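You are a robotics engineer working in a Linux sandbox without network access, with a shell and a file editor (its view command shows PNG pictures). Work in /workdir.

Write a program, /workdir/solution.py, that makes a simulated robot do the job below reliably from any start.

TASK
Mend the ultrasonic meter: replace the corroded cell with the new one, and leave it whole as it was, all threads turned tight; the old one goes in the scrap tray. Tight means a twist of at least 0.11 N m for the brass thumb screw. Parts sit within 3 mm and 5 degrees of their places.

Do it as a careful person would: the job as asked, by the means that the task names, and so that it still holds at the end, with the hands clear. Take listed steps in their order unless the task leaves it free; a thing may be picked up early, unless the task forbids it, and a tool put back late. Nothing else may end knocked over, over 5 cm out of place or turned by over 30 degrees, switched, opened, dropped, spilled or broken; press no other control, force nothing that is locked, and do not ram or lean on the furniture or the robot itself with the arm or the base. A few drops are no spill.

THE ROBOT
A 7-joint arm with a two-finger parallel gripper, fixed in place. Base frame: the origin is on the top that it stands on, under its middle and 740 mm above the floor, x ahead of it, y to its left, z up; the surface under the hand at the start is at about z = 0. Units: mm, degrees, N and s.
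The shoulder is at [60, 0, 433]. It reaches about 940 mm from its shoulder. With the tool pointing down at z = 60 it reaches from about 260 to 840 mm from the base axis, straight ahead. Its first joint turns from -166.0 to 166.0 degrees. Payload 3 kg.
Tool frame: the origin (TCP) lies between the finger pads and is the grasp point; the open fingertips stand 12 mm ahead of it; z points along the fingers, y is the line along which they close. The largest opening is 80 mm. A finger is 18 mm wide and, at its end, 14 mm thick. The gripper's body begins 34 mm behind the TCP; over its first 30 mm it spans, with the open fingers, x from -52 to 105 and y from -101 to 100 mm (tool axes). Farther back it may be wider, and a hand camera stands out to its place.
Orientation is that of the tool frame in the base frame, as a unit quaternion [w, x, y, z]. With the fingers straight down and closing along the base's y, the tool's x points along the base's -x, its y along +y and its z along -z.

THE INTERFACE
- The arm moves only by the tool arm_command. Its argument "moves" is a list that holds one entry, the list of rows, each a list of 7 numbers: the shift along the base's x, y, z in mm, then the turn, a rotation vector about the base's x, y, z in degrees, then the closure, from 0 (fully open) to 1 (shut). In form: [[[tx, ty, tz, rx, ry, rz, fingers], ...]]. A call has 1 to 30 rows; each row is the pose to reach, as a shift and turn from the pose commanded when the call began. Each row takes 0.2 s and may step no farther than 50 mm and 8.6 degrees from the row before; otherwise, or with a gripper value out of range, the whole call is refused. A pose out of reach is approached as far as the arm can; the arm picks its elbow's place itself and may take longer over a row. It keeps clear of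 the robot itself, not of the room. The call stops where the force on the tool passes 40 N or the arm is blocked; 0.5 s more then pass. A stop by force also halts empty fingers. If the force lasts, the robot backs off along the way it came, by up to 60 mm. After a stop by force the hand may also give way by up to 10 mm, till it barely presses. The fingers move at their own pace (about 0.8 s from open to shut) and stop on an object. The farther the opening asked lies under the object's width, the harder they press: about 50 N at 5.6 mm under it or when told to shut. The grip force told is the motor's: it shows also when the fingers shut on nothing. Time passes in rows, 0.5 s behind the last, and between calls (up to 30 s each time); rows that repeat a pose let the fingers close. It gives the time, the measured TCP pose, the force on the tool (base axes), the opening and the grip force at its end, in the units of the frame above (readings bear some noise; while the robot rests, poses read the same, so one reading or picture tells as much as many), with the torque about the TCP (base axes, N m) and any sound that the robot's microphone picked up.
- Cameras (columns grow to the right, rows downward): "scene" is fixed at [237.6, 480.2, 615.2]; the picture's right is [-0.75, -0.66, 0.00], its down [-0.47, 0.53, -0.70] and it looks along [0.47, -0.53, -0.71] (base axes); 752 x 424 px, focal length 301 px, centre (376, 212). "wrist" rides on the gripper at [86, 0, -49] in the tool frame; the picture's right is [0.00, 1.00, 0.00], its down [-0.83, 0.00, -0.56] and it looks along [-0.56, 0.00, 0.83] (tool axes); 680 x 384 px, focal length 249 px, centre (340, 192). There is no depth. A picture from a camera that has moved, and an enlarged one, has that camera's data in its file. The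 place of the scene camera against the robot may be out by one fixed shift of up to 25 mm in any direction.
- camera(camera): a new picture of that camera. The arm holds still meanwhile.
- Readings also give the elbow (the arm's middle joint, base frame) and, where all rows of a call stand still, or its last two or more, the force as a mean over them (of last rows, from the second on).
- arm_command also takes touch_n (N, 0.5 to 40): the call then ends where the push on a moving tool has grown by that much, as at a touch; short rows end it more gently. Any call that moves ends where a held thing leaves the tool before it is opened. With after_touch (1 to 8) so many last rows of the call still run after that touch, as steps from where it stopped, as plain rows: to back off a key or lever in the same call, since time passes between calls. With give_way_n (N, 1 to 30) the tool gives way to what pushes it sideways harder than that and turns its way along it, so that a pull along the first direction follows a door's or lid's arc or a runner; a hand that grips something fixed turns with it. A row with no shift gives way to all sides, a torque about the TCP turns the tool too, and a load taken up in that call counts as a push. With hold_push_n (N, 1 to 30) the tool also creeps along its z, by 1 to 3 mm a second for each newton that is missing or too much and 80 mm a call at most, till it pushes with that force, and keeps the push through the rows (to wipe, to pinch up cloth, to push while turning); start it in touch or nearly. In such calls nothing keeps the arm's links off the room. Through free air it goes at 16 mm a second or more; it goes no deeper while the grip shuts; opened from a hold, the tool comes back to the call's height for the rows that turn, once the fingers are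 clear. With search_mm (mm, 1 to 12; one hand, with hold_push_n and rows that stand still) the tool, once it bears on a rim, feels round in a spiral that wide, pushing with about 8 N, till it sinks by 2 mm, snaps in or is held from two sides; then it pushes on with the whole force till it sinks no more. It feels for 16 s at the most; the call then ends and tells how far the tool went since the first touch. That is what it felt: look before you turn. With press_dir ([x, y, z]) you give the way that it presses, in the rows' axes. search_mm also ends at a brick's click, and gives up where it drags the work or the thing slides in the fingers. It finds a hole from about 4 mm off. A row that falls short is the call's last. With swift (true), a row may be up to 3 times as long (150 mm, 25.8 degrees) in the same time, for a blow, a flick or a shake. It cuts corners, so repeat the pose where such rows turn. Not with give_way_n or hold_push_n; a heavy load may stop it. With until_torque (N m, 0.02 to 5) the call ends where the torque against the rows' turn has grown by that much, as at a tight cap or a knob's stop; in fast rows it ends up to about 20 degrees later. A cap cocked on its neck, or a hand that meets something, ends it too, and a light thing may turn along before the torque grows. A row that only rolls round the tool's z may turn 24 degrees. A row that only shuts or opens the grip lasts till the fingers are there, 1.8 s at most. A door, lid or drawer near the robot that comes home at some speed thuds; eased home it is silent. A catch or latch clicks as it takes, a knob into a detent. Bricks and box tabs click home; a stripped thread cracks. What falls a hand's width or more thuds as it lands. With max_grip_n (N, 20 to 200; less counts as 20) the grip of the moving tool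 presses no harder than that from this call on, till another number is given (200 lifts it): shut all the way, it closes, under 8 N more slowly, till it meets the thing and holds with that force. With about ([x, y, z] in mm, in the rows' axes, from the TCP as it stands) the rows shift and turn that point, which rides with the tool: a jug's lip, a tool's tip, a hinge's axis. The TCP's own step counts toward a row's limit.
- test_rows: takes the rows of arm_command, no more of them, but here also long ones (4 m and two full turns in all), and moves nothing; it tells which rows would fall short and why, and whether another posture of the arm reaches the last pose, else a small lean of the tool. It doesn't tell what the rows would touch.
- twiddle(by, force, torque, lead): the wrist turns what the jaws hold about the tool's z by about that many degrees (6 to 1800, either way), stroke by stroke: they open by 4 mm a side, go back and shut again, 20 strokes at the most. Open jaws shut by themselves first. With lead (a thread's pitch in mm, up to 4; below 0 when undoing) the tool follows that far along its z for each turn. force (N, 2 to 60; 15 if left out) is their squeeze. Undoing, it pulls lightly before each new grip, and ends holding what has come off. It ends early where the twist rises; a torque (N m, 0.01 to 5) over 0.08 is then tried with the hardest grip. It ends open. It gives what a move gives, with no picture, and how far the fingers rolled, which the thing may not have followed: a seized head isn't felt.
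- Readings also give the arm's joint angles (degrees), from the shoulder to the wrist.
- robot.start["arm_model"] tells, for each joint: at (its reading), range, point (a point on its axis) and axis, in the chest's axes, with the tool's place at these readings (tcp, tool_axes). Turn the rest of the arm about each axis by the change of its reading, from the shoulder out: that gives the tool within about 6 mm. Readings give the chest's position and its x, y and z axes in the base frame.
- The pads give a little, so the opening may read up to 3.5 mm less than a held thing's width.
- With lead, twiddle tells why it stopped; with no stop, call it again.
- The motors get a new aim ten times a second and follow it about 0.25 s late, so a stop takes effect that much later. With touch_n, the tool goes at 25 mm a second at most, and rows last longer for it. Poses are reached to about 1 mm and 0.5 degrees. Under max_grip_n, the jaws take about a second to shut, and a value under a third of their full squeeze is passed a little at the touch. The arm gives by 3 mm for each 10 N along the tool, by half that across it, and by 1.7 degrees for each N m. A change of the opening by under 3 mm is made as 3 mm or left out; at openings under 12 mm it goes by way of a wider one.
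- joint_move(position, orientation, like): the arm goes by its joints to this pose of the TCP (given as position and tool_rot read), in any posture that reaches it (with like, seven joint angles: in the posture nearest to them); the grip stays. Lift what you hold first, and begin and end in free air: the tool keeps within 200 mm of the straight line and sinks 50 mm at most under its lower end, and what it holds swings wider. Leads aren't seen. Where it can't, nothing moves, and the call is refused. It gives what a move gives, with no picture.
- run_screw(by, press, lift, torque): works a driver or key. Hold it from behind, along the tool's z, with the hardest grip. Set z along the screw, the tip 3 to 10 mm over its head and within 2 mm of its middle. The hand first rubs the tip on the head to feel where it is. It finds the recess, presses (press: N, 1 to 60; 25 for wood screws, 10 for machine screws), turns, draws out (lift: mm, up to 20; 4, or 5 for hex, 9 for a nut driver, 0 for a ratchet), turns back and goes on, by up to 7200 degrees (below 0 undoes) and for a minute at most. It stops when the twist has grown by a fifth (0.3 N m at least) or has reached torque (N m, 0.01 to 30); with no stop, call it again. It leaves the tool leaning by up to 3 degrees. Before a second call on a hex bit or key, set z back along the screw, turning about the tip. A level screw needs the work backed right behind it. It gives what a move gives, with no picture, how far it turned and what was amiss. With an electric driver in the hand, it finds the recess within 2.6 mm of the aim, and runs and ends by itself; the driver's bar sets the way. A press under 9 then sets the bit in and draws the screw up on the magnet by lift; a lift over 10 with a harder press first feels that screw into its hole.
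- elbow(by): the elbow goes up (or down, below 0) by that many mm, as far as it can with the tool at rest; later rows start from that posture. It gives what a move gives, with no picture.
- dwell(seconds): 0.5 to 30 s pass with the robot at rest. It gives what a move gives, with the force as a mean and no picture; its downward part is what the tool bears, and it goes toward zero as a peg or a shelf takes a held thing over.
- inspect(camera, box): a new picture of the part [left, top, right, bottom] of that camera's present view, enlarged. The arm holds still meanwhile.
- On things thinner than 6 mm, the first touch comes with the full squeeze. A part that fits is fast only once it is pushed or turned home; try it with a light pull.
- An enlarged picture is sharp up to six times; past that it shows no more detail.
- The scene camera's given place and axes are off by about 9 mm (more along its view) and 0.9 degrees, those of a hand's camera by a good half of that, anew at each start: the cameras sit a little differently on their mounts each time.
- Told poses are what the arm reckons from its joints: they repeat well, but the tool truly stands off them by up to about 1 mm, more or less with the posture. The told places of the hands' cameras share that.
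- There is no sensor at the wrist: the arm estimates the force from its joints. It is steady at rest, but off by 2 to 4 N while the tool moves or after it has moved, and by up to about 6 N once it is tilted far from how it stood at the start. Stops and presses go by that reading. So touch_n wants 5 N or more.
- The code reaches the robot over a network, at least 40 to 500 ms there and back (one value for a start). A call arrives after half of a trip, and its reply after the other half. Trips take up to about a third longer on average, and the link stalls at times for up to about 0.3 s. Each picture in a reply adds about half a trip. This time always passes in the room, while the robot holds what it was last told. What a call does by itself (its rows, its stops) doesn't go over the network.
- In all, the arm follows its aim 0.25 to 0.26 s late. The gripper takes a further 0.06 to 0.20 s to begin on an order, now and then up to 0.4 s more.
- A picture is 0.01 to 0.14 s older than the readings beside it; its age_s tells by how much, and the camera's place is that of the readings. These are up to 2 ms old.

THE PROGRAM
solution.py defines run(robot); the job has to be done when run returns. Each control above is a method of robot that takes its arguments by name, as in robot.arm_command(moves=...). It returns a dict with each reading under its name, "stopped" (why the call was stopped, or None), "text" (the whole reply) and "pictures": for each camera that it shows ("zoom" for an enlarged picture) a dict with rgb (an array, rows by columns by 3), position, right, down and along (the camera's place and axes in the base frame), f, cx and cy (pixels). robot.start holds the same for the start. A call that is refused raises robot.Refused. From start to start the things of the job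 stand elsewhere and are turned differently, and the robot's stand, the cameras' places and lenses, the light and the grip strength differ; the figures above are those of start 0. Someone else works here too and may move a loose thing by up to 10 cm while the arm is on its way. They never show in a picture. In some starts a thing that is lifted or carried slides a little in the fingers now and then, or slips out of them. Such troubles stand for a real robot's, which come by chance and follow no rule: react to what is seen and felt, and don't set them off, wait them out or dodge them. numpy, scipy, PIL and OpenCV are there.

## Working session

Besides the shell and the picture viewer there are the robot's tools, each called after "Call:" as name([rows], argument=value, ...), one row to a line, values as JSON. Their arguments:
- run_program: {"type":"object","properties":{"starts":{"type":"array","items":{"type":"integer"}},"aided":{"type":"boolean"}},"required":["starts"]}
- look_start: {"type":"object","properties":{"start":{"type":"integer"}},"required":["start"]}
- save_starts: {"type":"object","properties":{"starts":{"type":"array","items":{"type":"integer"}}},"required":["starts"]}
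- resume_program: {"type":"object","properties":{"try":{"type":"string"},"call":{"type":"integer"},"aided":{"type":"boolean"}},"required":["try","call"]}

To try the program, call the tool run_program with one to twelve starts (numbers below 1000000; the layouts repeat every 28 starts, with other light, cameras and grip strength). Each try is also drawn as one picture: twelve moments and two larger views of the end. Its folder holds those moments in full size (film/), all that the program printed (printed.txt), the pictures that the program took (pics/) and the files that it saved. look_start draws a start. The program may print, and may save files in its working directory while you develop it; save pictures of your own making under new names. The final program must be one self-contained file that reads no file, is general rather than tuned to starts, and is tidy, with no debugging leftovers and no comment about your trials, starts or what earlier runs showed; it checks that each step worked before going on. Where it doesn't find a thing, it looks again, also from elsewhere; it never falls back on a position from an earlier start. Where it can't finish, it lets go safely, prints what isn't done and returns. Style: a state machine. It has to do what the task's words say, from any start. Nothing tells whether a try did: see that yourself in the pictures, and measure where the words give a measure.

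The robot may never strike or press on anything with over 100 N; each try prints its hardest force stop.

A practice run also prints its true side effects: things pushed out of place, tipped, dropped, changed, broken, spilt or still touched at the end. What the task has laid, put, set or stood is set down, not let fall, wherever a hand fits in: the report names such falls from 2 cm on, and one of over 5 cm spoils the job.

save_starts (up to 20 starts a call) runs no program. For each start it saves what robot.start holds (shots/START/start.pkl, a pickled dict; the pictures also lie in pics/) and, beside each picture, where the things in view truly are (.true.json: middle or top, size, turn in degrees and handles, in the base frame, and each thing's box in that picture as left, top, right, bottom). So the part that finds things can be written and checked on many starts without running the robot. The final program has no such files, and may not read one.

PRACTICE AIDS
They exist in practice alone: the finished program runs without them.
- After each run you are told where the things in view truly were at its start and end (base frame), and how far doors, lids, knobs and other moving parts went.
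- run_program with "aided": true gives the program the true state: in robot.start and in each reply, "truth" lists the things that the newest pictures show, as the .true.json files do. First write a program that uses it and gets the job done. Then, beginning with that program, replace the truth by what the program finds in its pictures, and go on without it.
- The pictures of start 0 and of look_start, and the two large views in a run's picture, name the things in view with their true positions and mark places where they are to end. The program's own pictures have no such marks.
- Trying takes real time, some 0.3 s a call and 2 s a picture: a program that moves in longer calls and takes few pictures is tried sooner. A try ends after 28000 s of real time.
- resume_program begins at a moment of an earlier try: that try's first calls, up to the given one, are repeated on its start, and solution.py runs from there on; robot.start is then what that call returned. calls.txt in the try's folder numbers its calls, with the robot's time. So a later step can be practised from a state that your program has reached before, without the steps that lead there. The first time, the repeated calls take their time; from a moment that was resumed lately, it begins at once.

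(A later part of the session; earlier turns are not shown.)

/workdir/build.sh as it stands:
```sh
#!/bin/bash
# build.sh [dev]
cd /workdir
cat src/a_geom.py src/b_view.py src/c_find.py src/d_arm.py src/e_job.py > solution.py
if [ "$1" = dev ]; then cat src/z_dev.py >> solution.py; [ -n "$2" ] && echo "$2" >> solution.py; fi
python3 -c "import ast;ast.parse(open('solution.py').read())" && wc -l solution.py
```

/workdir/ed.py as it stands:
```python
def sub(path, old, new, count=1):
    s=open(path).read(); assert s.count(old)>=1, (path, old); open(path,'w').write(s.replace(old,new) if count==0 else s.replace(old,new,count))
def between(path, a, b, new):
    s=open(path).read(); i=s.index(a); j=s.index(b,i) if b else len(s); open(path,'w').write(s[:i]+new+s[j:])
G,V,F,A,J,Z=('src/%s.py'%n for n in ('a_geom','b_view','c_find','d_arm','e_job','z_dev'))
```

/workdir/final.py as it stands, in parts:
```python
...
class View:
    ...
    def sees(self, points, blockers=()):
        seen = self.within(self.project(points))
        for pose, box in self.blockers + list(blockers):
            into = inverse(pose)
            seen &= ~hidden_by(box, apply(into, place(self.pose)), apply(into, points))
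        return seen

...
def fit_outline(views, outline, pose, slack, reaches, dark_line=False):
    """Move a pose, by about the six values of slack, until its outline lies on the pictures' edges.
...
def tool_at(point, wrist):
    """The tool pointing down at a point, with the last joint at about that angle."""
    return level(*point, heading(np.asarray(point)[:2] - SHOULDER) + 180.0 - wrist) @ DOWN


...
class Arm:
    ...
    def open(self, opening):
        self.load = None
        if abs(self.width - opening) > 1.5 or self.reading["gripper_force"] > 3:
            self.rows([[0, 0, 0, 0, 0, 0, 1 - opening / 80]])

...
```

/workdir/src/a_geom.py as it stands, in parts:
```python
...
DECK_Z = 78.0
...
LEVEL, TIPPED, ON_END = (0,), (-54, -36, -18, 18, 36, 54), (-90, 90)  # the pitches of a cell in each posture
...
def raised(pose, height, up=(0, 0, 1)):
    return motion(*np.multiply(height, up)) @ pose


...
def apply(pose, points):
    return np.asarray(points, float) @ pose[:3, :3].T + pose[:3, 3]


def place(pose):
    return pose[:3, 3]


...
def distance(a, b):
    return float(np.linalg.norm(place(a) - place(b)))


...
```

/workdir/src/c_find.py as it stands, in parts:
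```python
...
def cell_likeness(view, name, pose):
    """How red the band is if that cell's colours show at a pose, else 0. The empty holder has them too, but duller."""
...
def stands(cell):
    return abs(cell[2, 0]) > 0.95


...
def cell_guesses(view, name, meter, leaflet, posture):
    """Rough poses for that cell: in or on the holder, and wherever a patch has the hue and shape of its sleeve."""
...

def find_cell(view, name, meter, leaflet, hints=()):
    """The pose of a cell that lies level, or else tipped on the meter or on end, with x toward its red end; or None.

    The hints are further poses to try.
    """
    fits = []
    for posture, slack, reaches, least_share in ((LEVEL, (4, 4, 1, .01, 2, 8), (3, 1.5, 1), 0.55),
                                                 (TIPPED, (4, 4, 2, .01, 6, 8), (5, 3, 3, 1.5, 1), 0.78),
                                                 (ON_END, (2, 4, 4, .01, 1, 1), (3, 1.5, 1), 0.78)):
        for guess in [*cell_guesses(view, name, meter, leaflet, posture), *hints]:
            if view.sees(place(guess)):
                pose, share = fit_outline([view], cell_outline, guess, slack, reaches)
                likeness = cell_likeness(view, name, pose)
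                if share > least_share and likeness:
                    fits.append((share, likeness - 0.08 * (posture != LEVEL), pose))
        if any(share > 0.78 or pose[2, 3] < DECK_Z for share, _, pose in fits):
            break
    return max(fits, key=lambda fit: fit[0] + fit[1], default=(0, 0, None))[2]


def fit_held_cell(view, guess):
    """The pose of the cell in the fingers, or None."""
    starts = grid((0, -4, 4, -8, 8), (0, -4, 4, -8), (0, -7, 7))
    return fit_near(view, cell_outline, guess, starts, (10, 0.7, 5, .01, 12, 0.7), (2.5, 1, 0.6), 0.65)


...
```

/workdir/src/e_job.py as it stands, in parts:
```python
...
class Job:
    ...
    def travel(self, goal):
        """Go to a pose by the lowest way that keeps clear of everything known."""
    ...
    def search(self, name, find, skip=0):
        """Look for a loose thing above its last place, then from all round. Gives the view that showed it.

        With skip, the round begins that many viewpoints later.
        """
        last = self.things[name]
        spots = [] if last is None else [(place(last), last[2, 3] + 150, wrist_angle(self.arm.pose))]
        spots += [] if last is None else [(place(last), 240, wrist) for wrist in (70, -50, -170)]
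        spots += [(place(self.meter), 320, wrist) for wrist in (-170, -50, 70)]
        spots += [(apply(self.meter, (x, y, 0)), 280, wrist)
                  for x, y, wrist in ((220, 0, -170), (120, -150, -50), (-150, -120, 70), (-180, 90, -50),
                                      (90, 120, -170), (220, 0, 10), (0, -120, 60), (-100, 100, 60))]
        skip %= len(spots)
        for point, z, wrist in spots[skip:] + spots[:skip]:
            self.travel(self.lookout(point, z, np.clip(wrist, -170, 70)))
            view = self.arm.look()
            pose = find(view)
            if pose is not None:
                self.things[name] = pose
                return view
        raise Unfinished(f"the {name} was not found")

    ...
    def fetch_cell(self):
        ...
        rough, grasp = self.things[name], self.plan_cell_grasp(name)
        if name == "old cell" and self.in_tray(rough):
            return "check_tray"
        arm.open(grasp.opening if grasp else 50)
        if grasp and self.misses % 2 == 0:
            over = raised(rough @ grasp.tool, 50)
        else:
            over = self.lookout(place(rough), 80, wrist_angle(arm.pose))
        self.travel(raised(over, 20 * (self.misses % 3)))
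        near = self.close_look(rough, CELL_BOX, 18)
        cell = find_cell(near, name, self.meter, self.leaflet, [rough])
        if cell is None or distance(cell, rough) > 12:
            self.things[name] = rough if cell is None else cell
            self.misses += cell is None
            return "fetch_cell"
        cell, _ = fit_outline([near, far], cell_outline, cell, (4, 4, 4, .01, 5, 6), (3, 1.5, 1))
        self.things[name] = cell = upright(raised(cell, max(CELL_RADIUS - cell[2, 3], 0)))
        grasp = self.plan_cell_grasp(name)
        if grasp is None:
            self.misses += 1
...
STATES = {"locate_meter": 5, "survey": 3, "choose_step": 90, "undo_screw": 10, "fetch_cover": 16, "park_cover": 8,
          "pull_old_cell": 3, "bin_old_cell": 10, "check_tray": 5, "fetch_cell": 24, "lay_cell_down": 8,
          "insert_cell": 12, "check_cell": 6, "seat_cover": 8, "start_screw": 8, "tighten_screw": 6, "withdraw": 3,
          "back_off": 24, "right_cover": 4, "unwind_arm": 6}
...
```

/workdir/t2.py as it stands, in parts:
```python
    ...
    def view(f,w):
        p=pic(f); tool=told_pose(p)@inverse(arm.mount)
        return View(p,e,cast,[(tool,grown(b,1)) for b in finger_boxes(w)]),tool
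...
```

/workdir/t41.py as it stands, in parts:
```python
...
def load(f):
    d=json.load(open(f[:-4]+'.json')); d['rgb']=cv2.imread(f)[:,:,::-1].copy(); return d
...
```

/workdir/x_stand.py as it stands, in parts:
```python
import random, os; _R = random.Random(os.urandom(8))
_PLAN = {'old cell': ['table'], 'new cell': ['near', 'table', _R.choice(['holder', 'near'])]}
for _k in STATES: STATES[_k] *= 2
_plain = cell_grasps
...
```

```bash
cd /workdir && cat /tmp/bash_jobs.1000/fae04a38aee8/stdout | cut -c1-200 | head -120; cat /tmp/bash_jobs.1000/fae04a38aee8/stderr
```

```text
2
miss 118_start0/pics/160_wrist.png old top=back share 0.80 like 0.00 ang 17 scale 0.8 vis [1 1 1] guess [1. 6.] 
miss 118_start0/pics/164_wrist.png old top=back share 0.70 like 0.12 ang 20 scale 0.9 vis [1 1 1] guess [1. 6.] 
miss 118_start0/pics/166_wrist.png old top=back share 0.66 like 0.00 ang 18 scale 0.9 vis [1 1 1] guess [2. 7.] 
miss 118_start0/pics/224_wrist.png new top=red share 0.69 like 0.00 ang 18 scale 0.8 vis [1 1 1] guess [3. 8.] 
miss 118_start0/pics/226_wrist.png new top=back share 0.80 like 0.00 ang 20 scale 0.9 vis [1 1 1] guess [1. 6.] 
miss 118_start0/pics/228_wrist.png new top=back share 0.82 like 0.00 ang 22 scale 0.9 vis [1 1 1] guess [2. 8.] 
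miss 118_start0/pics/231_wrist.png new top=red share 0.85 like 0.00 ang 15 scale 1.0 vis [1 1 1] guess [2. 7.] 
miss 118_start0/pics/233_wrist.png new top=red share 0.67 like 0.00 ang 24 scale 0.7 vis [1 1 1] guess [2. 8.] 
miss 118_start0/pics/238_wrist.png new top=red share 0.92 like 0.00 ang 5 scale 0.8 vis [1 1 1] guess [1. 2.] 
miss 118_start0/pics/255_wrist.png new top=red share 0.79 like 0.00 ang 19 scale 0.9 vis [1 1 1] guess [1. 7.] 
miss 118_start0/pics/258_wrist.png new top=back share 0.72 like 0.00 ang 19 scale 0.9 vis [1 1 1] guess [2. 8.] 
miss 118_start0/pics/260_wrist.png new top=back share 0.89 like 0.00 ang 19 scale 0.9 vis [1 1 1] guess [2. 7.] 
miss 118_start0/pics/307_wrist.png new top=back share 0.75 like 0.00 ang 18 scale 0.8 vis [1 1 1] guess [2. 6.] 
LYING 118_start0/pics/309_wrist.png new top=back share 0.80 like 0.00 ang 19 scale 0.9 vis [1 1 1] guess [1. 5.] (530.6 215.2 89.5 y-179.7 p0.3 r-0.1)
miss 118_start1/pics/159_wrist.png old top=red share 0.75 like 0.26 ang 18 scale 0.8 vis [1 1 1] guess [] 
miss 118_start1/pics/162_wrist.png old top=red share 0.74 like 0.25 ang 16 scale 1.0 vis [1 1 1] guess [142. 152.] 
miss 118_start1/pics/164_wrist.png old top=red share 0.59 like 0.28 ang 20 scale 0.9 vis [1 1 1] guess [] 
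miss 118_start1/pics/166_wrist.png old top=red share 0.87 like 0.27 ang 18 scale 0.9 vis [1 1 1] guess [  6. 175.] 
miss 118_start1/pics/169_wrist.png old top=red share 0.75 like 0.25 ang 22 scale 0.8 vis [1 1 1] guess [ 6. 16.] 
miss 118_start1/pics/171_wrist.png old top=red share 0.44 like 0.27 ang 31 scale 0.6 vis [1 1 1] guess [] 
miss 118_start1/pics/180_wrist.png old top=back share 0.80 like 0.00 ang 15 scale 0.9 vis [1 1 1] guess [] 
LYING 118_start1/pics/184_wrist.png old top=red share 0.90 like 0.35 ang 49 scale 0.7 vis [1 1 1] guess [ 3. 21.] (496.2 417.5 10.3 y123.7 p-2.5 r-0.0)
miss 118_start1/pics/189_wrist.png old top=red share 0.82 like 0.32 ang 23 scale 1.2 vis [1 1 1] guess [  4. 216.] 
miss 118_start1/pics/191_wrist.png old top=red share 0.72 like 0.26 ang 18 scale 0.9 vis [1 1 1] guess [152. 299.] 
miss 118_start1/pics/193_wrist.png old top=red share 0.69 like 0.27 ang 18 scale 0.9 vis [1 1 1] guess [] 
miss 118_start1/pics/195_wrist.png old top=red share 0.90 like 0.27 ang 18 scale 0.9 vis [1 1 1] guess [  6. 175.] 
miss 118_start1/pics/198_wrist.png old top=red share 0.74 like 0.25 ang 22 scale 0.8 vis [1 1 1] guess [ 6. 16.] 
miss 118_start1/pics/200_wrist.png old top=red share 0.44 like 0.28 ang 31 scale 0.6 vis [1 1 1] guess [] 
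miss 118_start1/pics/236_wrist.png old top=back share 0.74 like 0.00 ang 15 scale 0.9 vis [1 1 1] guess [335. 348.] 
miss 118_start1/pics/310_wrist.png new top=red share 0.77 like 0.00 ang 16 scale 0.8 vis [1 1 1] guess [1. 6.] 
miss 118_start1/pics/312_wrist.png new top=back share 0.87 like 0.00 ang 20 scale 0.9 vis [1 1 1] guess [2. 8.] 
miss 118_start1/pics/317_wrist.png new top=red share 0.89 like 0.00 ang 15 scale 1.0 vis [1 1 1] guess [3. 7.] 
miss 118_start1/pics/319_wrist.png new top=back share 0.74 like 0.00 ang 20 scale 0.7 vis [1 1 1] guess [2. 6.] 
miss 118_start1/pics/323_wrist.png new top=back share 1.00 like 0.00 ang 4 scale 0.9 vis [1 1 1] guess [2. 3.] 
miss 118_start1/pics/338_wrist.png new top=back share 0.87 like 0.00 ang 40 scale 0.6 vis [1 1 1] guess [ 2. 10.] 
miss 118_start1/pics/340_wrist.png new top=red share 0.74 like 0.00 ang 18 scale 0.9 vis [1 1 1] guess [3. 9.] 
miss 118_start10/pics/174_wrist.png old top=red share 0.69 like 0.29 ang 19 scale 0.8 vis [1 1 1] guess [107. 110.] 
miss 118_start10/pics/177_wrist.png old top=red share 0.69 like 0.28 ang 19 scale 0.9 vis [1 1 1] guess [ 5. 14.] 
miss 118_start10/pics/179_wrist.png old top=red share 0.69 like 0.30 ang 21 scale 0.9 vis [1 1 1] guess [ 5. 13.] 
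miss 118_start10/pics/181_wrist.png old top=red share 0.85 like 0.24 ang 14 scale 1.0 vis [1 1 1] guess [104. 111.] 
miss 118_start10/pics/184_wrist.png old top=red share 0.66 like 0.33 ang 30 scale 0.7 vis [1 1 1] guess [ 5. 17.] 
miss 118_start10/pics/186_wrist.png old top=red share 0.64 like 0.31 ang 29 scale 0.7 vis [1 1 1] guess [1. 7.] 
miss 118_start10/pics/195_wrist.png old top=back share 0.97 like 0.00 ang 6 scale 1.0 vis [1 1 1] guess [] 
LYING 118_start10/pics/199_wrist.png old top=red share 0.75 like 0.42 ang 50 scale 0.8 vis [0 1 1] guess [ 3. 20.] (350.6 419.0 11.4 y138.1 p-0.9 r0.1)
miss 118_start10/pics/260_wrist.png new top=red share 0.85 like 0.24 ang 16 scale 1.0 vis [1 1 1] guess [] 
miss 118_start10/pics/268_zoom.png new top=red share 0.70 like 0.00 ang 18 scale 3.9 vis [1 1 1] guess [] 
miss 118_start10/pics/272_wrist.png new top=red share 0.77 like 0.28 ang 18 scale 0.9 vis [1 1 1] guess [] 
LYING 118_start10/pics/274_wrist.png new top=back share 0.62 like 0.00 ang 18 scale 0.9 vis [1 1 1] guess [] (483.1 332.5 103.1 y-178.1 p14.1 r1.0)
miss 118_start10/pics/280_wrist.png new top=red share 0.77 like 0.22 ang 17 scale 0.7 vis [1 1 1] guess [] 
miss 118_start10/pics/284_wrist.png new top=back share 1.00 like 0.00 ang 7 scale 0.8 vis [1 1 1] guess [] 
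miss 118_start10/pics/299_wrist.png new top=red share 0.61 like 0.28 ang 41 scale 0.6 vis [1 1 1] guess [5.] 
LYING 118_start10/pics/301_wrist.png new top=red share 0.80 like 0.27 ang 18 scale 0.9 vis [1 1 1] guess [] (479.6 363.6 91.9 y-179.5 p-2.8 r0.1)
miss 118_start10/pics/304_zoom.png new top=red share 0.78 like 0.26 ang 18 scale 2.9 vis [1 1 1] guess [92. 95.] 
miss 118_start10/pics/332_wrist.png new top=red share 0.59 like 0.24 ang 15 scale 1.0 vis [1 1 1] guess [] 
miss 118_start10/pics/334_wrist.png new top=red share 0.92 like 0.23 ang 12 scale 1.0 vis [1 1 1] guess [] 
miss 118_start10/pics/369_wrist.png new top=red share 0.69 like 0.24 ang 19 scale 0.8 vis [1 1 1] guess [] 
miss 118_start10/pics/371_wrist.png new top=red share 0.82 like 0.23 ang 13 scale 1.0 vis [1 1 1] guess [] 
miss 118_start10/pics/374_wrist.png new top=red share 0.80 like 0.26 ang 21 scale 0.9 vis [1 1 1] guess [] 
miss 118_start14/pics/157_wrist.png old top=back share 0.69 like 0.00 ang 18 scale 0.8 vis [1 1 1] guess [1. 7.] 
miss 118_start14/pics/160_wrist.png old top=red share 0.67 like 0.00 ang 18 scale 0.9 vis [1 1 1] guess [1. 7.] 
miss 118_start14/pics/162_wrist.png old top=back share 0.82 like 0.00 ang 21 scale 0.9 vis [1 1 1] guess [1. 7.] 
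miss 118_start14/pics/232_wrist.png new top=back share 0.66 like 0.00 ang 15 scale 0.8 vis [1 1 1] guess [] 
LYING 118_start14/pics/235_wrist.png new top=red share 0.62 like 0.28 ang 19 scale 0.9 vis [1 1 1] guess [] (136.9 486.5 89.8 y-92.2 p3.6 r0.2)
miss 118_start14/pics/239_wrist.png new top=red share 0.75 like 0.27 ang 24 scale 1.2 vis [1 1 1] guess [] 
miss 118_start14/pics/241_wrist.png new top=red share 0.61 like 0.27 ang 18 scale 0.9 vis [1 1 1] guess [] 
miss 118_start14/pics/244_wrist.png new top=back share 0.82 like 0.00 ang 19 scale 0.9 vis [1 1 1] guess [] 
LYING 118_start14/pics/246_wrist.png new top=red share 0.85 like 0.27 ang 19 scale 0.9 vis [1 1 1] guess [ 5. 14.] (160.7 493.9 106.8 y-90.5 p19.3 r0.1)
LYING 118_start14/pics/249_zoom.png new top=red share 0.77 like 0.34 ang 41 scale 2.6 vis [1 1 1] guess [ 3. 17.] (103.9 556.4 11.2 y106.3 p-0.5 r-0.0)
miss 118_start14/pics/251_wrist.png new top=red share 0.79 like 0.26 ang 22 scale 1.3 vis [1 1 1] guess [ 98. 102.] 
miss 118_start14/pics/258_wrist.png new top=red share 0.77 like 0.27 ang 22 scale 1.3 vis [1 1 1] guess [] 
miss 118_start14/pics/269_wrist.png new top=back share 0.67 like 0.00 ang 19 scale 0.9 vis [1 1 1] guess [] 
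miss 118_start14/pics/275_zoom.png new top=red share 0.79 like 0.16 ang 19 scale 3.5 vis [1 1 1] guess [] 
miss 118_start14/pics/304_wrist.png new top=back share 0.72 like 0.00 ang 13 scale 0.9 vis [1 1 1] guess [182.] 
miss 118_start14/pics/307_wrist.png new top=red share 0.67 like 0.25 ang 20 scale 0.9 vis [1 1 1] guess [183.] 
miss 118_start14/pics/309_wrist.png new top=red share 0.72 like 0.25 ang 15 scale 1.0 vis [1 1 1] guess [] 
miss 118_start14/pics/363_wrist.png new top=back share 0.85 like 0.00 ang 17 scale 0.8 vis [1 1 1] guess [ 3. 10.] 
LYING 118_start14/pics/365_wrist.png new top=red share 0.72 like 0.00 ang 17 scale 0.9 vis [1 1 1] guess [2. 8.] (136.7 483.6 90.3 y-91.2 p2.0 r0.0)
miss 118_start14/pics/372_zoom.png new top=back share 0.74 like 0.00 ang 19 scale 3.6 vis [1 1 1] guess [1. 8.] 
miss 118_start14/pics/377_wrist.png new top=red share 0.74 like 0.00 ang 18 scale 0.9 vis [1 1 1] guess [2. 8.] 
miss 118_start14/pics/379_wrist.png new top=back share 0.75 like 0.00 ang 19 scale 0.9 vis [1 1 1] guess [ 4. 11.] 
miss 118_start14/pics/381_wrist.png new top=back share 0.98 like 0.00 ang 19 scale 0.9 vis [1 1 1] guess [1. 5.] 
miss 118_start14/pics/383_wrist.png new top=red share 0.79 like 0.00 ang 16 scale 0.8 vis [1 1 1] guess [1. 6.] 
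miss 118_start14/pics/385_wrist.png new top=back share 0.87 like 0.00 ang 23 scale 0.7 vis [1 1 1] guess [ 2. 12.] 
miss 118_start14/pics/388_wrist.png new top=red share 0.87 like 0.00 ang 9 scale 0.8 vis [1 1 1] guess [3. 7.] 
miss 118_start14/pics/396_zoom.png new top=back share 0.74 like 0.11 ang 26 scale 3.7 vis [1 1 1] guess [1. 8.] 
miss 118_start19/pics/159_wrist.png old top=red share 0.72 like 0.26 ang 19 scale 0.8 vis [1 1 1] guess [111. 123.] 
miss 118_start19/pics/162_wrist.png old top=red share 0.72 like 0.28 ang 20 scale 0.9 vis [1 1 1] guess [106. 112.] 
miss 118_start19/pics/164_wrist.png old top=red share 0.51 like 0.26 ang 23 scale 0.9 vis [1 1 1] guess [108. 112.] 
miss 118_start19/pics/167_wrist.png old top=red share 0.77 like 0.26 ang 14 scale 1.0 vis [1 1 1] guess [121. 130.] 
miss 118_start19/pics/169_wrist.png old top=red share 0.82 like 0.27 ang 16 scale 0.8 vis [1 1 1] guess [124. 125.] 
miss 118_start19/pics/172_wrist.png old top=red share 0.69 like 0.27 ang 24 scale 0.7 vis [1 1 1] guess [153.] 
miss 118_start19/pics/174_wrist.png old top=red share 0.85 like 0.26 ang 10 scale 0.8 vis [1 1 1] guess [107. 111.] 
miss 118_start19/pics/182_wrist.png old top=red share 0.93 like 0.25 ang 15 scale 1.0 vis [1 1 1] guess [121. 132.] 
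miss 118_start19/pics/240_wrist.png new top=red share 0.69 like 0.00 ang 15 scale 0.8 vis [1 1 1] guess [] 
miss 118_start19/pics/242_wrist.png new top=red share 0.75 like 0.28 ang 19 scale 0.9 vis [1 1 1] guess [] 
miss 118_start19/pics/244_wrist.png new top=red share 0.59 like 0.32 ang 16 scale 0.9 vis [1 1 1] guess [] 
miss 118_start19/pics/254_wrist.png new top=red share 0.77 like 0.29 ang 19 scale 0.9 vis [1 1 1] guess [6.] 
miss 118_start19/pics/256_wrist.png new top=red share 0.52 like 0.29 ang 19 scale 0.9 vis [1 1 1] guess [] 
miss 118_start19/pics/291_wrist.png new top=back share 0.77 like 0.00 ang 19 scale 0.8 vis [1 1 1] guess [2. 7.] 
miss 118_start19/pics/294_wrist.png new top=red share 0.87 like 0.00 ang 18 scale 0.9 vis [1 1 1] guess [1. 6.] 
miss 118_start19/pics/296_wrist.png new top=back share 0.79 like 0.00 ang 21 scale 0.9 vis [1 1 1] guess [2. 8.] 
LYING 118_start19/pics/298_wrist.png new top=back share 0.89 like 0.00 ang 18 scale 0.9 vis [1 1 1] guess [2. 7.] (532.4 364.8 89.3 y-178.0 p-0.8 r-0.0)
miss 118_start19/pics/303_wrist.png new top=back share 0.84 like 0.00 ang 21 scale 1.1 vis [1 1 1] guess [1. 6.] 
LYING 118_start19/pics/348_zoom.png new top=red share 0.61 like 0.00 ang 18 scale 4.4 vis [0 0 1] guess [] (529.9 346.7 90.5 y178.3 p-8.0 r-0.3)
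miss 118_start19/pics/352_wrist.png new top=back share 1.00 like 0.00 ang 7 scale 1.0 vis [1 1 1] guess [] 
miss 118_start19/pics/364_wrist.png new top=red share 0.85 like 0.28 ang 19 scale 0.9 vis [1 1 1] guess [6.] 
miss 118_start24/pics/158_wrist.png old top=back share 0.87 like 0.00 ang 14 scale 0.9 vis [1 1 1] guess [2. 7.] 
miss 118_start24/pics/162_wrist.png old top=back share 0.89 like 0.13 ang 19 scale 0.9 vis [1 1 1] guess [2. 7.] 
miss 118_start24/pics/164_wrist.png old top=back share 0.89 like 0.00 ang 15 scale 1.0 vis [1 1 1] guess [ 4. 10.] 
miss 118_start24/pics/167_wrist.png old top=red share 0.80 like 0.00 ang 19 scale 0.9 vis [1 1 1] guess [1. 6.] 
miss 118_start24/pics/169_wrist.png old top=back share 0.90 like 0.00 ang 24 scale 0.7 vis [1 1 1] guess [1. 6.] 
miss 118_start24/pics/172_wrist.png old top=back share 0.87 like 0.00 ang 23 scale 0.7 vis [1 1 1] guess [2. 8.] 
miss 118_start24/pics/174_wrist.png old top=red share 1.00 like 0.00 ang 1 scale 0.9 vis [1 1 1] guess [1. 2.] 
miss 118_start24/pics/180_wrist.png old top=back share 0.94 like 0.00 ang 7 scale 1.0 vis [1 1 1] guess [2. 3.] 
miss 118_start24/pics/190_wrist.png old top=back share 0.75 like 0.18 ang 38 scale 0.6 vis [1 1 1] guess [ 1. 10.] 
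miss 118_start24/pics/192_wrist.png old top=red share 0.82 like 0.00 ang 17 scale 0.9 vis [1 1 1] guess [2. 6.] 
miss 118_start3/pics/160_wrist.png old top=back share 0.79 like 0.00 ang 14 scale 0.8 vis [1 1 1] guess [] 
miss 118_start3/pics/162_wrist.png old top=red share 0.90 like 0.32 ang 19 scale 0.9 vis [1 1 1] guess [ 5. 13.] 
miss 118_start3/pics/165_wrist.png old top=red share 0.67 like 0.26 ang 16 scale 0.9 vis [1 1 1] guess [] 

real	11m52.874s
user	22m18.324s
sys	0m1.051s
```

```bash
cd /workdir && python3 - <<'E'
from ed import *
between(F,'def find_cell','def fit_held_cell','''def find_cell(view, name, meter, leaflet, hints=()):
    """The pose of a cell, level, on end or else tipped on the meter, with x toward its red end; or None.

    The hints are further poses to try.
    """
    fits = []
    for posture, slack, reaches, least_share in ((LEVEL, (4, 4, 1, .01, 2, 8), (3, 1.5, 1), 0.55),
                                                 (ON_END, (2, 4, 4, .01, 1, 1), (3, 1.5, 1), 0.7),
                                                 (TIPPED, (4, 4, 2, .01, 6, 8), (5, 3, 3, 1.5, 1), 0.78)):
        if posture == TIPPED and any(share > 0.78 or pose[2, 3] < DECK_Z for share, _, pose in fits):
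            break
        for guess in [*cell_guesses(view, name, meter, leaflet, posture), *hints]:
            if view.sees(place(guess)) and stands(guess) == (posture == ON_END):
                pose, share = fit_outline([view], cell_outline, guess, slack, reaches)
                likeness = cell_likeness(view, name, pose)
                if share > least_share and likeness:
                    fits.append((share, likeness - 0.08 * (posture != LEVEL), pose))
    return max(fits, key=lambda fit: fit[0] + fit[1], default=(0, 0, None))[2]


''')
sub(J,'''        spots += [] if last is None else [(place(last), 240, wrist) for wrist in (70, -50, -170)]
''','''        for aside, z, wrists in [] if last is None else ((0, 240, (70, -50, -170)), (70, 150, (-170, -90, -10, 70))):
            spots += [(apply(tool_at(place(last), wrist), (aside, 0, 0)), z, wrist) for wrist in wrists]
''')
sub(J,'''"""Look for a loose thing above its last place, then from all round. Gives the view that showed it.''',
'''"""Look for a loose thing above and beside its last place, then from all round. Gives the view that showed it.''')
sub(J,'''        self.travel(raised(over, 20 * (self.misses % 3)))
''','''        if not stands(rough):  # from overhead, a cell on end shows only its top
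            self.travel(raised(over, 20 * (self.misses % 3)))
''')
sub(J,'if cell is None or distance(cell, rough) > 12:','if cell is None or (distance(cell, rough) > 12 and not stands(cell)):')
s=open('x_stand.py').read()
s=s.replace("'new cell': ['near', 'table', _R.choice(['holder', 'near'])]","'new cell': ['near', _R.choice(['holder', 'table'])]").replace("for _k in STATES: STATES[_k] *= 2","STATES['lay_cell_down'] = 12")
open('x_stand.py','w').write(s)
E
./build.sh dev "$(cat x_stand.py)"; awk 'length>120' src/[a-e]*.py; sed -n '/def fetch_cell/,/def pull_old/p' src/e_job.py
```

```text
1959 solution.py
    def fetch_cell(self):
        arm, name = self.arm, self.wanted_cell
        far = self.search(name, lambda view: find_cell(view, name, self.meter, self.leaflet), 4 * (self.misses // 2))
        rough, grasp = self.things[name], self.plan_cell_grasp(name)
        if name == "old cell" and self.in_tray(rough):
            return "check_tray"
        arm.open(grasp.opening if grasp else 50)
        if grasp and self.misses % 2 == 0:
            over = raised(rough @ grasp.tool, 50)
        else:
            over = self.lookout(place(rough), 80, wrist_angle(arm.pose))
        if not stands(rough):  # from overhead, a cell on end shows only its top
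            self.travel(raised(over, 20 * (self.misses % 3)))
        near = self.close_look(rough, CELL_BOX, 18)
        cell = find_cell(near, name, self.meter, self.leaflet, [rough])
        if cell is None or (distance(cell, rough) > 12 and not stands(cell)):
            self.things[name] = rough if cell is None else cell
            self.misses += cell is None
            return "fetch_cell"
        cell, _ = fit_outline([near, far], cell_outline, cell, (4, 4, 4, .01, 5, 6), (3, 1.5, 1))
        self.things[name] = cell = upright(raised(cell, max(CELL_RADIUS - cell[2, 3], 0)))
        grasp = self.plan_cell_grasp(name)
        if grasp is None:
            self.misses += 1
            if distance(cell, self.things["cover"]) < 190:
                self.cover_state = "in the way"
            raise Blocked(f"the fingers find no room at the {name}")
        tool = cell @ grasp.tool
        arm.open(grasp.opening)
        self.snags.append(tool)
        self.travel(raised(tool, 28))
        self.take(tool, Load(name, grasp.width, grasp.in_hand))
        self.snags, self.misses = [], 0
        arm.move(raised(tool, 25), step=8)
        return "lay_cell_down" if stands(cell) else "insert_cell" if self.old_binned else "bin_old_cell"

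    def pull_old_cell(self):
```

Call:
run_program(starts=[0,1,2,4,10,13,19,24], aided=true)

```text
start 0: the program ran to its end; ended at 542 s after 247 calls; force stops 0; side effects: none; picture: runs/119_start0/film.png
truly, at the start (base frame, mm): white battery cover middle [540.0, 192.0, 92.0], turned 180.0 degrees; new cell middle [378.0, 320.0, 9.0], turned -49.0 degrees; brass thumb screw middle [584.0, 192.0, 97.0], turned -180.0 degrees; brass thumb screw middle [496.0, 192.0, 97.0], turned -180.0 degrees; scrap tray top [770.0, 70.0, 4.0], turned 0.0 degrees; leaflet middle [461.0, -140.0, 133.0], turned 178.0 degrees
truly, at the end (base frame, mm): white battery cover middle [540.0, 135.0, 98.0], turned -180.0 degrees; new cell middle [540.0, 192.0, 91.0], turned -180.0 degrees; brass thumb screw middle [584.0, 136.0, 108.0], turned 10.0 degrees; brass thumb screw middle [496.0, 134.0, 108.0], turned 10.0 degrees; corroded cell middle [772.0, 70.0, 13.0], turned 0.0 degrees; scrap tray top [770.0, 70.0, 4.0], turned 0.0 degrees; scrap tray middle [770.0, 70.0, 15.0], turned -180.0 degrees; leaflet middle [461.0, -140.0, 133.0], turned 178.0 degrees
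L S [elbow 40>40] [elbow 89>69] u u fC pC pull bin lay_cell_down fc bin [stood table -160 -70] BACK fc lay_cell_down fc bin ct fc ins [stood near 52 -45] BACK [elbow 202>99] fc lay_cell_down fc ins [stood holder -3 0] BACK fc ins slid3 cc fC W | lean -73..266 mast 180

start 1: the program ran to its end; ended at 557 s after 256 calls; force stops 0; side effects: none; picture: runs/119_start1/film.png
truly, at the start (base frame, mm): white battery cover middle [540.0, 292.0, 92.0], turned 180.0 degrees; new cell middle [358.0, 452.0, 9.0], turned 149.0 degrees; brass thumb screw middle [584.0, 292.0, 97.0], turned -180.0 degrees; brass thumb screw middle [496.0, 292.0, 97.0], turned -180.0 degrees; scrap tray top [770.0, 170.0, 4.0], turned 0.0 degrees; leaflet middle [514.0, -52.0, 133.0], turned -176.0 degrees; scrap tray middle [770.0, 170.0, 15.0], turned 180.0 degrees
truly, at the end (base frame, mm): white battery cover middle [541.0, 235.0, 98.0], turned -180.0 degrees; new cell middle [540.0, 292.0, 91.0], turned -180.0 degrees; brass thumb screw middle [585.0, 235.0, 108.0], turned 14.0 degrees; brass thumb screw middle [497.0, 235.0, 108.0], turned 14.0 degrees; corroded cell middle [772.0, 169.0, 13.0], turned 0.0 degrees; scrap tray top [770.0, 170.0, 4.0], turned 0.0 degrees; scrap tray middle [770.0, 170.0, 15.0], turned 180.0 degrees; leaflet middle [514.0, -52.0, 133.0], turned -176.0 degrees
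L S u u fC pC pull bin lay_cell_down fc fc bin [stood table 33 -76] BACK fc lay_cell_down fc bin ct fc ins [stood near 55 -44] BACK [elbow 161>73] fc lay_cell_down fc ins [stood holder 1 0] BACK fc fc ins cc fC W | lean -136..248 mast 173

start 2: the program ran to its end; ended at 755 s after 303 calls; force stops 0; side effects: none; picture: runs/119_start2/film.png
truly, at the start (base frame, mm): white battery cover middle [540.0, 292.0, 92.0], turned 180.0 degrees; new cell middle [341.0, 415.0, 9.0], turned -106.0 degrees; brass thumb screw middle [584.0, 292.0, 97.0], turned -180.0 degrees; brass thumb screw middle [496.0, 292.0, 97.0], turned -180.0 degrees; scrap tray top [770.0, 170.0, 4.0], turned 0.0 degrees
truly, at the end (base frame, mm): white battery cover middle [540.0, 236.0, 98.0], turned 180.0 degrees; new cell middle [540.0, 292.0, 91.0], turned 180.0 degrees; brass thumb screw middle [584.0, 237.0, 108.0], turned 16.0 degrees; brass thumb screw middle [497.0, 237.0, 108.0], turned 15.0 degrees; corroded cell middle [771.0, 170.0, 13.0], turned 0.0 degrees; scrap tray top [770.0, 170.0, 4.0], turned 0.0 degrees; leaflet middle [508.0, -28.0, 133.0], turned -172.0 degrees; scrap tray middle [770.0, 170.0, 15.0], turned 180.0 degrees
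L S [elbow 44>44] [elbow 88>65] u u fC pC pull bin lay_cell_down fc bin [stood table 77 -79] BACK [elbow 215>107] fc !Dropped(old cell) BACK fc lay_cell_down fc bin ct fc ins [stood near 46 -46] BACK [elbow 162>115] fc lay_cell_down fc ins [stood table 107 -91] BACK [elbow 164>94] fc lay_cell_down fc ins !Dropped(new cell) BACK fc ins cc fC W | lean -160..230 mast 231

start 4: the program ran to its end; ended at 1392 s after 484 calls; force stops 0; side effects: none; picture: runs/119_start4/film.png
truly, at the start (base frame, mm): white battery cover middle [458.0, 235.0, 92.0], turned -135.0 degrees; new cell middle [250.0, 278.0, 9.0], turned 114.0 degrees; brass thumb screw middle [489.0, 266.0, 97.0], turned -135.0 degrees; brass thumb screw middle [427.0, 204.0, 97.0], turned -135.0 degrees; scrap tray top [707.0, 311.0, 4.0], turned 45.0 degrees; leaflet middle [703.0, 11.0, 133.0], turned -139.0 degrees; scrap tray middle [707.0, 311.0, 15.0], turned -135.0 degrees
truly, at the end (base frame, mm): white battery cover middle [499.0, 195.0, 98.0], turned -135.0 degrees; new cell middle [21.0, 182.0, 9.0], turned 105.0 degrees; brass thumb screw middle [530.0, 225.0, 108.0], turned 59.0 degrees; brass thumb screw middle [468.0, 163.0, 108.0], turned 58.0 degrees; corroded cell middle [706.0, 310.0, 13.0], turned -135.0 degrees; scrap tray top [707.0, 311.0, 4.0], turned 45.0 degrees
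Stopped: the step unwind_arm failed again and again. Not done: the new cell is not in the meter; the cover is not on the meter; the thumb screws are not tight.
L S [elbow 43>43] [elbow 87>68] u u fC pC pull bin lay_cell_down fc bin [stood table -116 -110] BACK [elbow 273>115] fc lay_cell_down fc bin ct fc ins !Dropped(new cell) BACK [elbow 221>101] fc fc fc fc fc fc fc fc fc fc fc fc fc !Stuck(the arm fell short) unwind_arm !Refused(it found no way there; nothing moved) BACK fc !Stuck(the arm fell short) unwind_arm !Refused(it found no way there; nothing moved) BACK [elbow -272>-136] fc !Stuck(the arm fell short) unwind_arm !Refused(it found no way there; nothing moved) BACK [elbow -257>-131] fc !Stuck(the arm fell short) unwind_arm !Refused(it found no way there; nothing moved) BACK fc !Stuck(the arm fell short) unwind_arm !Refused(it found no way there; nothing moved) BACK [elbow -269>-119] fc !Stuck(the arm fell short) unwind_arm !Refused(it found no way there; nothing moved) BACK [elbow -261>-125] fc !Stuck(the arm fell short) | lean -326..273 mast 133

start 10: the program ran to its end; ended at 585 s after 264 calls; force stops 0; side effects: none; picture: runs/119_start10/film.png
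truly, at the start (base frame, mm): white battery cover middle [490.0, 342.0, 92.0], turned 180.0 degrees; new cell middle [331.0, 400.0, 9.0], turned -146.0 degrees; brass thumb screw middle [534.0, 342.0, 97.0], turned -180.0 degrees; brass thumb screw middle [446.0, 342.0, 97.0], turned -180.0 degrees; scrap tray top [720.0, 220.0, 4.0], turned 0.0 degrees; leaflet middle [616.0, 12.0, 133.0], turned 177.0 degrees; scrap tray middle [720.0, 220.0, 15.0], turned 180.0 degrees
truly, at the end (base frame, mm): white battery cover middle [490.0, 284.0, 98.0], turned 180.0 degrees; new cell middle [490.0, 342.0, 91.0], turned 180.0 degrees; brass thumb screw middle [534.0, 285.0, 108.0], turned 12.0 degrees; brass thumb screw middle [445.0, 285.0, 108.0], turned 14.0 degrees; corroded cell middle [720.0, 217.0, 13.0], turned 180.0 degrees; scrap tray top [720.0, 220.0, 4.0], turned 0.0 degrees; scrap tray middle [720.0, 220.0, 15.0], turned 180.0 degrees; leaflet middle [616.0, 12.0, 133.0], turned 177.0 degrees
L S u u fC pC pull bin lay_cell_down fc bin [stood table 16 -58] BACK fc lay_cell_down fc bin ct fc ins [stood near 59 -41] BACK fc lay_cell_down fc ins [stood table -90 -95] BACK fc lay_cell_down fc ins cc fC W | lean -131..162 mast 269

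start 13: the program ran to its end; ended at 393 s after 186 calls; force stops 0; side effects: none; picture: runs/119_start13/film.png
truly, at the start (base frame, mm): white battery cover middle [458.0, 305.0, 92.0], turned -135.0 degrees; new cell middle [284.0, 197.0, 9.0], turned 94.0 degrees; brass thumb screw middle [489.0, 337.0, 97.0], turned -135.0 degrees; brass thumb screw middle [427.0, 274.0, 97.0], turned -135.0 degrees; scrap tray top [707.0, 382.0, 4.0], turned 45.0 degrees; leaflet middle [581.0, 24.0, 133.0], turned -127.0 degrees; scrap tray middle [707.0, 382.0, 15.0], turned -135.0 degrees
truly, at the end (base frame, mm): white battery cover middle [498.0, 266.0, 98.0], turned -135.0 degrees; new cell middle [276.0, 204.0, 9.0], turned -166.0 degrees; brass thumb screw middle [530.0, 296.0, 108.0], turned 60.0 degrees; brass thumb screw middle [468.0, 234.0, 108.0], turned 58.0 degrees; leaflet middle [581.0, 24.0, 133.0], turned -127.0 degrees
Stopped: the step unwind_arm failed again and again. Not done: the new cell is not in the meter; the cover is not on the meter; the thumb screws are not tight.
L S [elbow 44>44] [elbow 84>63] u u fC pC pull bin lay_cell_down fc bin [stood table -27 -54] BACK [elbow 131>103] fc lay_cell_down !Dropped(old cell) BACK fc bin ct fc ins lay_cell_down !Stuck(the arm fell short) unwind_arm !Stuck(the arm fell short) unwind_arm !Stuck(the arm fell short) unwind_arm !Stuck(the arm fell short) unwind_arm !Stuck(the arm fell short) unwind_arm !Stuck(the arm fell short) unwind_arm !Stuck(the arm fell short) BACK !Stuck(the arm fell short) | lean -31..327 mast 65

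start 19: the program ran to its end; ended at 597 s after 265 calls; force stops 0; side effects: none; picture: runs/119_start19/film.png
truly, at the start (base frame, mm): white battery cover middle [540.0, 342.0, 92.0], turned 180.0 degrees; new cell middle [467.0, 517.0, 9.0], turned -103.0 degrees; brass thumb screw middle [584.0, 342.0, 97.0], turned -180.0 degrees; brass thumb screw middle [496.0, 342.0, 97.0], turned -180.0 degrees; scrap tray top [770.0, 220.0, 4.0], turned 0.0 degrees; leaflet middle [433.0, 50.0, 133.0], turned 166.0 degrees
truly, at the end (base frame, mm): white battery cover middle [540.0, 285.0, 98.0], turned -180.0 degrees; new cell middle [540.0, 342.0, 91.0], turned 180.0 degrees; brass thumb screw middle [584.0, 285.0, 108.0], turned 16.0 degrees; brass thumb screw middle [496.0, 285.0, 108.0], turned 17.0 degrees; corroded cell middle [769.0, 219.0, 13.0], turned 1.0 degrees; scrap tray top [770.0, 220.0, 4.0], turned 0.0 degrees; leaflet middle [433.0, 50.0, 133.0], turned 166.0 degrees; scrap tray middle [770.0, 220.0, 15.0], turned 180.0 degrees
L S u u fC pC pull bin lay_cell_down fc bin [stood table 88 -66] BACK fc lay_cell_down fc bin ct fc ins [stood near 57 -46] BACK fc fc lay_cell_down fc ins [stood holder 2 0] BACK fc ins lay_cell_down fc ins cc fC W | lean -70..152 mast 298

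start 24: the program ran to its end; ended at 570 s after 278 calls; force stops 0; side effects: none; picture: runs/119_start24/film.png
truly, at the start (base frame, mm): white battery cover middle [246.0, 518.0, 92.0], turned -135.0 degrees; new cell middle [317.0, 670.0, 9.0], turned 46.0 degrees; brass thumb screw middle [277.0, 549.0, 97.0], turned -135.0 degrees; brass thumb screw middle [215.0, 486.0, 97.0], turned -135.0 degrees; scrap tray top [495.0, 594.0, 4.0], turned 45.0 degrees; leaflet middle [375.0, 227.0, 133.0], turned -138.0 degrees; scrap tray middle [495.0, 594.0, 15.0], turned -135.0 degrees
truly, at the end (base frame, mm): white battery cover middle [285.0, 479.0, 98.0], turned -135.0 degrees; new cell middle [246.0, 518.0, 91.0], turned -135.0 degrees; brass thumb screw middle [316.0, 510.0, 108.0], turned 61.0 degrees; brass thumb screw middle [254.0, 448.0, 108.0], turned 58.0 degrees; corroded cell middle [490.0, 596.0, 13.0], turned 45.0 degrees; scrap tray top [495.0, 594.0, 4.0], turned 45.0 degrees; leaflet middle [375.0, 227.0, 133.0], turned -138.0 degrees; scrap tray middle [495.0, 594.0, 15.0], turned -135.0 degrees
L S u u fC pC pull bin lay_cell_down fc bin [stood table 34 -116] BACK [elbow 140>97] fc lay_cell_down fc bin ct fc ins lay_cell_down fc ins [stood near 70 -42] BACK fc lay_cell_down fc ins [stood table 14 -122] BACK [elbow 164>80] fc lay_cell_down fc ins cc fC W | lean -104..215 mast 61
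```

```bash
cd /workdir && cp final.py solution.py; tail -32 runs/119_start13/log.txt | cut -c1-250; python3 - <<'E'
import pickle,numpy as np
r=pickle.load(open('runs/119_start13/rec.pkl','rb'))
for x in r['rec'][-5:]: print(x['n'],x['state'],x['reading']['position'],x['reading']['joint angles'],x['reading']['elbow'])
E
grep -n -m1 -A14 "Dropped" runs/119_start4/log.txt | cut -c1-220; grep -B3 -A3 -m1 "Stuck" runs/119_start4/log.txt | cut -c1-220
```

```text
 326.9 == fetch_cell (call 148)
 328.8 find_cell (416.2 434.2 10.0 y86.5 p-2.3 r-0.1)   TRUE oded cell [417.0, 435.0, 9.0] y87.0 t160
 328.8 plan_cell_grasp (416.2 434.2 10.0 y86.5 p-2.3 r-0.1) cost 4.5 op 34 w 18 tool (416.2 434.3 14.5 y-93.5 p2.3 r-0.1)   TRUE oded cell [417.0, 435.0, 9.0] y87.0 t160
 333.3 find_cell (416.7 433.4 10.6 y86.8 p-1.9 r-0.1)   TRUE oded cell [417.0, 435.0, 9.0] y87.0 t160
 333.3 plan_cell_grasp (416.7 433.8 9.9 y86.8 p-1.2 r0.0) cost 4.5 op 34 w 18 tool (416.7 433.9 14.4 y-93.2 p1.2 r-0.0)   TRUE oded cell [417.0, 435.0, 9.0] y87.0 t160
 340.7 == bin_old_cell (call 157)
 346.8 find_tray (705.2 380.8 -0.0 y45.6 p0.0 r0.0)   TRUE crap tray [707.0, 382.0, 15.0] y-135.0 t0
 354.1 == check_tray (call 163)
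 355.1 == fetch_cell (call 165)
 359.1 find_cell (284.0 196.3 10.4 y94.3 p0.8 r0.0)   TRUE new cell [284.0, 197.0, 9.0] y94.0 t0
 359.1 plan_cell_grasp (284.0 196.3 10.4 y94.3 p0.8 r0.0) cost 4.0 op 34 w 18 tool (282.5 216.1 18.0 y94.3 p-21.2 r-0.0)   TRUE new cell [284.0, 197.0, 9.0] y94.0 t0
 365.7 find_cell (283.9 196.2 9.0 y94.0 p-0.3 r0.1)   TRUE new cell [284.0, 197.0, 9.0] y94.0 t0
 365.7 plan_cell_grasp (283.9 196.6 9.2 y94.1 p-0.1 r0.0) cost 64.5 op 34 w 18 tool (283.9 196.6 13.7 y-85.9 p0.1 r-0.0)   TRUE new cell [284.0, 197.0, 9.0] y94.0 t0
 378.6 == insert_cell (call 175)
 378.6 == lay_cell_down (call 175)
       !! Stuck ('the arm fell short',) at ['lay_cell_down:1698', 'travel:1232', 'move:973', 'follow:965', 'rows:955']
 382.7 == unwind_arm (call 176)
       !! Stuck ('the arm fell short',) at ['unwind_arm:1767', 'draw_clear:1754', 'follow:965', 'rows:955']
 383.5 == unwind_arm (call 177)
       !! Stuck ('the arm fell short',) at ['unwind_arm:1767', 'draw_clear:1754', 'follow:965', 'rows:955']
 384.4 == unwind_arm (call 178)
       !! Stuck ('the arm fell short',) at ['unwind_arm:1767', 'draw_clear:1754', 'follow:965', 'rows:955']
 385.3 == unwind_arm (call 179)
       !! Stuck ('the arm fell short',) at ['unwind_arm:1767', 'draw_clear:1754', 'follow:965', 'rows:955']
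 386.1 == unwind_arm (call 180)
       !! Stuck ('the arm fell short',) at ['unwind_arm:1767', 'draw_clear:1754', 'follow:965', 'rows:955']
 387.0 == unwind_arm (call 181)
       !! Stuck ('the arm fell short',) at ['unwind_arm:1767', 'draw_clear:1754', 'follow:965', 'rows:955']
 387.8 == back_off (call 182)
       !! Stuck ('the arm fell short',) at ['back_off:1760', 'draw_clear:1754', 'follow:965', 'rows:955']
     #184 arm_command t390.8 p[276.7, 204.0, 14.1] F[0.2, -2.4, 0.4] w16.8 g50.0 J7 -209 stopped in row 7: the force on the tool changed by as much as was aske 
END (458.1 305.1 0.0 y-135.0 p-0.0 r0.0) ery cover [498.0, 266.0, 98.0] y-135.0 t0 | new cell [276.0, 204.0, 9.0] y-166.0 t0 | crap tray [707.0, 382.0, 4.0] y45.0 tNone | oded cell [706.0, 381.0, 13.0] y45.0 t157 | umb screw [530.0, 296.0, 108.0] y60
153 fetch_cell [415.8, 434.0, 64.6] [63.4, 43.6, -10.7, 117.4, 16.3, 22.3, -46.2] [198.1, 240.0, 606.1]
159 bin_old_cell [703.0, 380.6, 58.6] [43.0, 70.7, -18.7, 64.3, 23.7, 48.4, -23.9] [315.0, 202.1, 464.2]
165 check_tray [705.6, 380.9, 120.2] [44.3, 63.2, -20.2, 69.1, 23.6, 51.5, -25.7] [307.0, 200.9, 506.0]
167 fetch_cell [307.6, 218.3, 161.1] [68.2, 6.5, -21.6, 166.6, 19.6, 8.0, -28.8] [130.1, 93.1, 737.9]
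170 fetch_cell [282.4, 216.1, 67.7] [50.7, 46.4, 9.5, 124.8, 142.3, -32.8, 0.0] [230.0, 229.2, 592.1]
58:       !! Dropped ('new cell',) at ['state:1952', 'travel:1232', 'move:973', 'follow:965', 'rows:953']
59- 364.7 == back_off (call 175)
60- 369.2 == fetch_cell (call 178)
61- 371.9 find_cell None   TRUE new cell [21.0, 182.0, 9.0] y105.0 t37
62- 379.9 find_cell (438.8 247.2 90.0 y-135.0 p0.3 r-0.0)   TRUE new cell [21.0, 182.0, 9.0] y105.0 t37
63- 379.9 plan_cell_grasp (438.8 247.2 90.0 y-135.0 p0.3 r-0.0) cost 64.5 op 34 w 18 tool (438.9 247.2 94.5 y-135.0 p0.3 r0.0)   TRUE new cell [21.0, 182.0, 9.0] y105.0 t37
64- 390.9 find_cell None   TRUE new cell [21.0, 182.0, 9.0] y105.0 t37
65- 390.9 == fetch_cell (call 185)
66- 394.6 find_cell None   TRUE new cell [21.0, 182.0, 9.0] y105.0 t37
67- 404.8 find_cell None   TRUE new cell [21.0, 182.0, 9.0] y105.0 t37
68- 415.8 find_cell None   TRUE new cell [21.0, 182.0, 9.0] y105.0 t37
69- 426.4 find_cell None   TRUE new cell [21.0, 182.0, 9.0] y105.0 t37
70- 434.1 find_cell None   TRUE new cell [21.0, 182.0, 9.0] y105.0 t37
71- 442.8 find_cell None   TRUE new cell [21.0, 182.0, 9.0] y105.0 t37
72- 449.0 find_cell None   TRUE new cell [21.0, 182.0, 9.0] y105.0 t37
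1277.5 == fetch_cell (call 420)
1282.1 find_cell None   TRUE new cell [21.0, 182.0, 9.0] y105.0 t37
1285.6 find_cell None   TRUE new cell [21.0, 182.0, 9.0] y105.0 t37
       !! Stuck ('the arm fell short',) at ['fetch_cell:1609', 'search:1257', 'travel:1232', 'move:973', 'follow:965', 'rows:955']
1290.3 == unwind_arm (call 425)
       !! Refused ('it found no way there; nothing moved',) at ['unwind_arm:1772', 'swing:982', 'call:1870', 'call:67', '_answer:53']
1292.4 == back_off (call 427)
```

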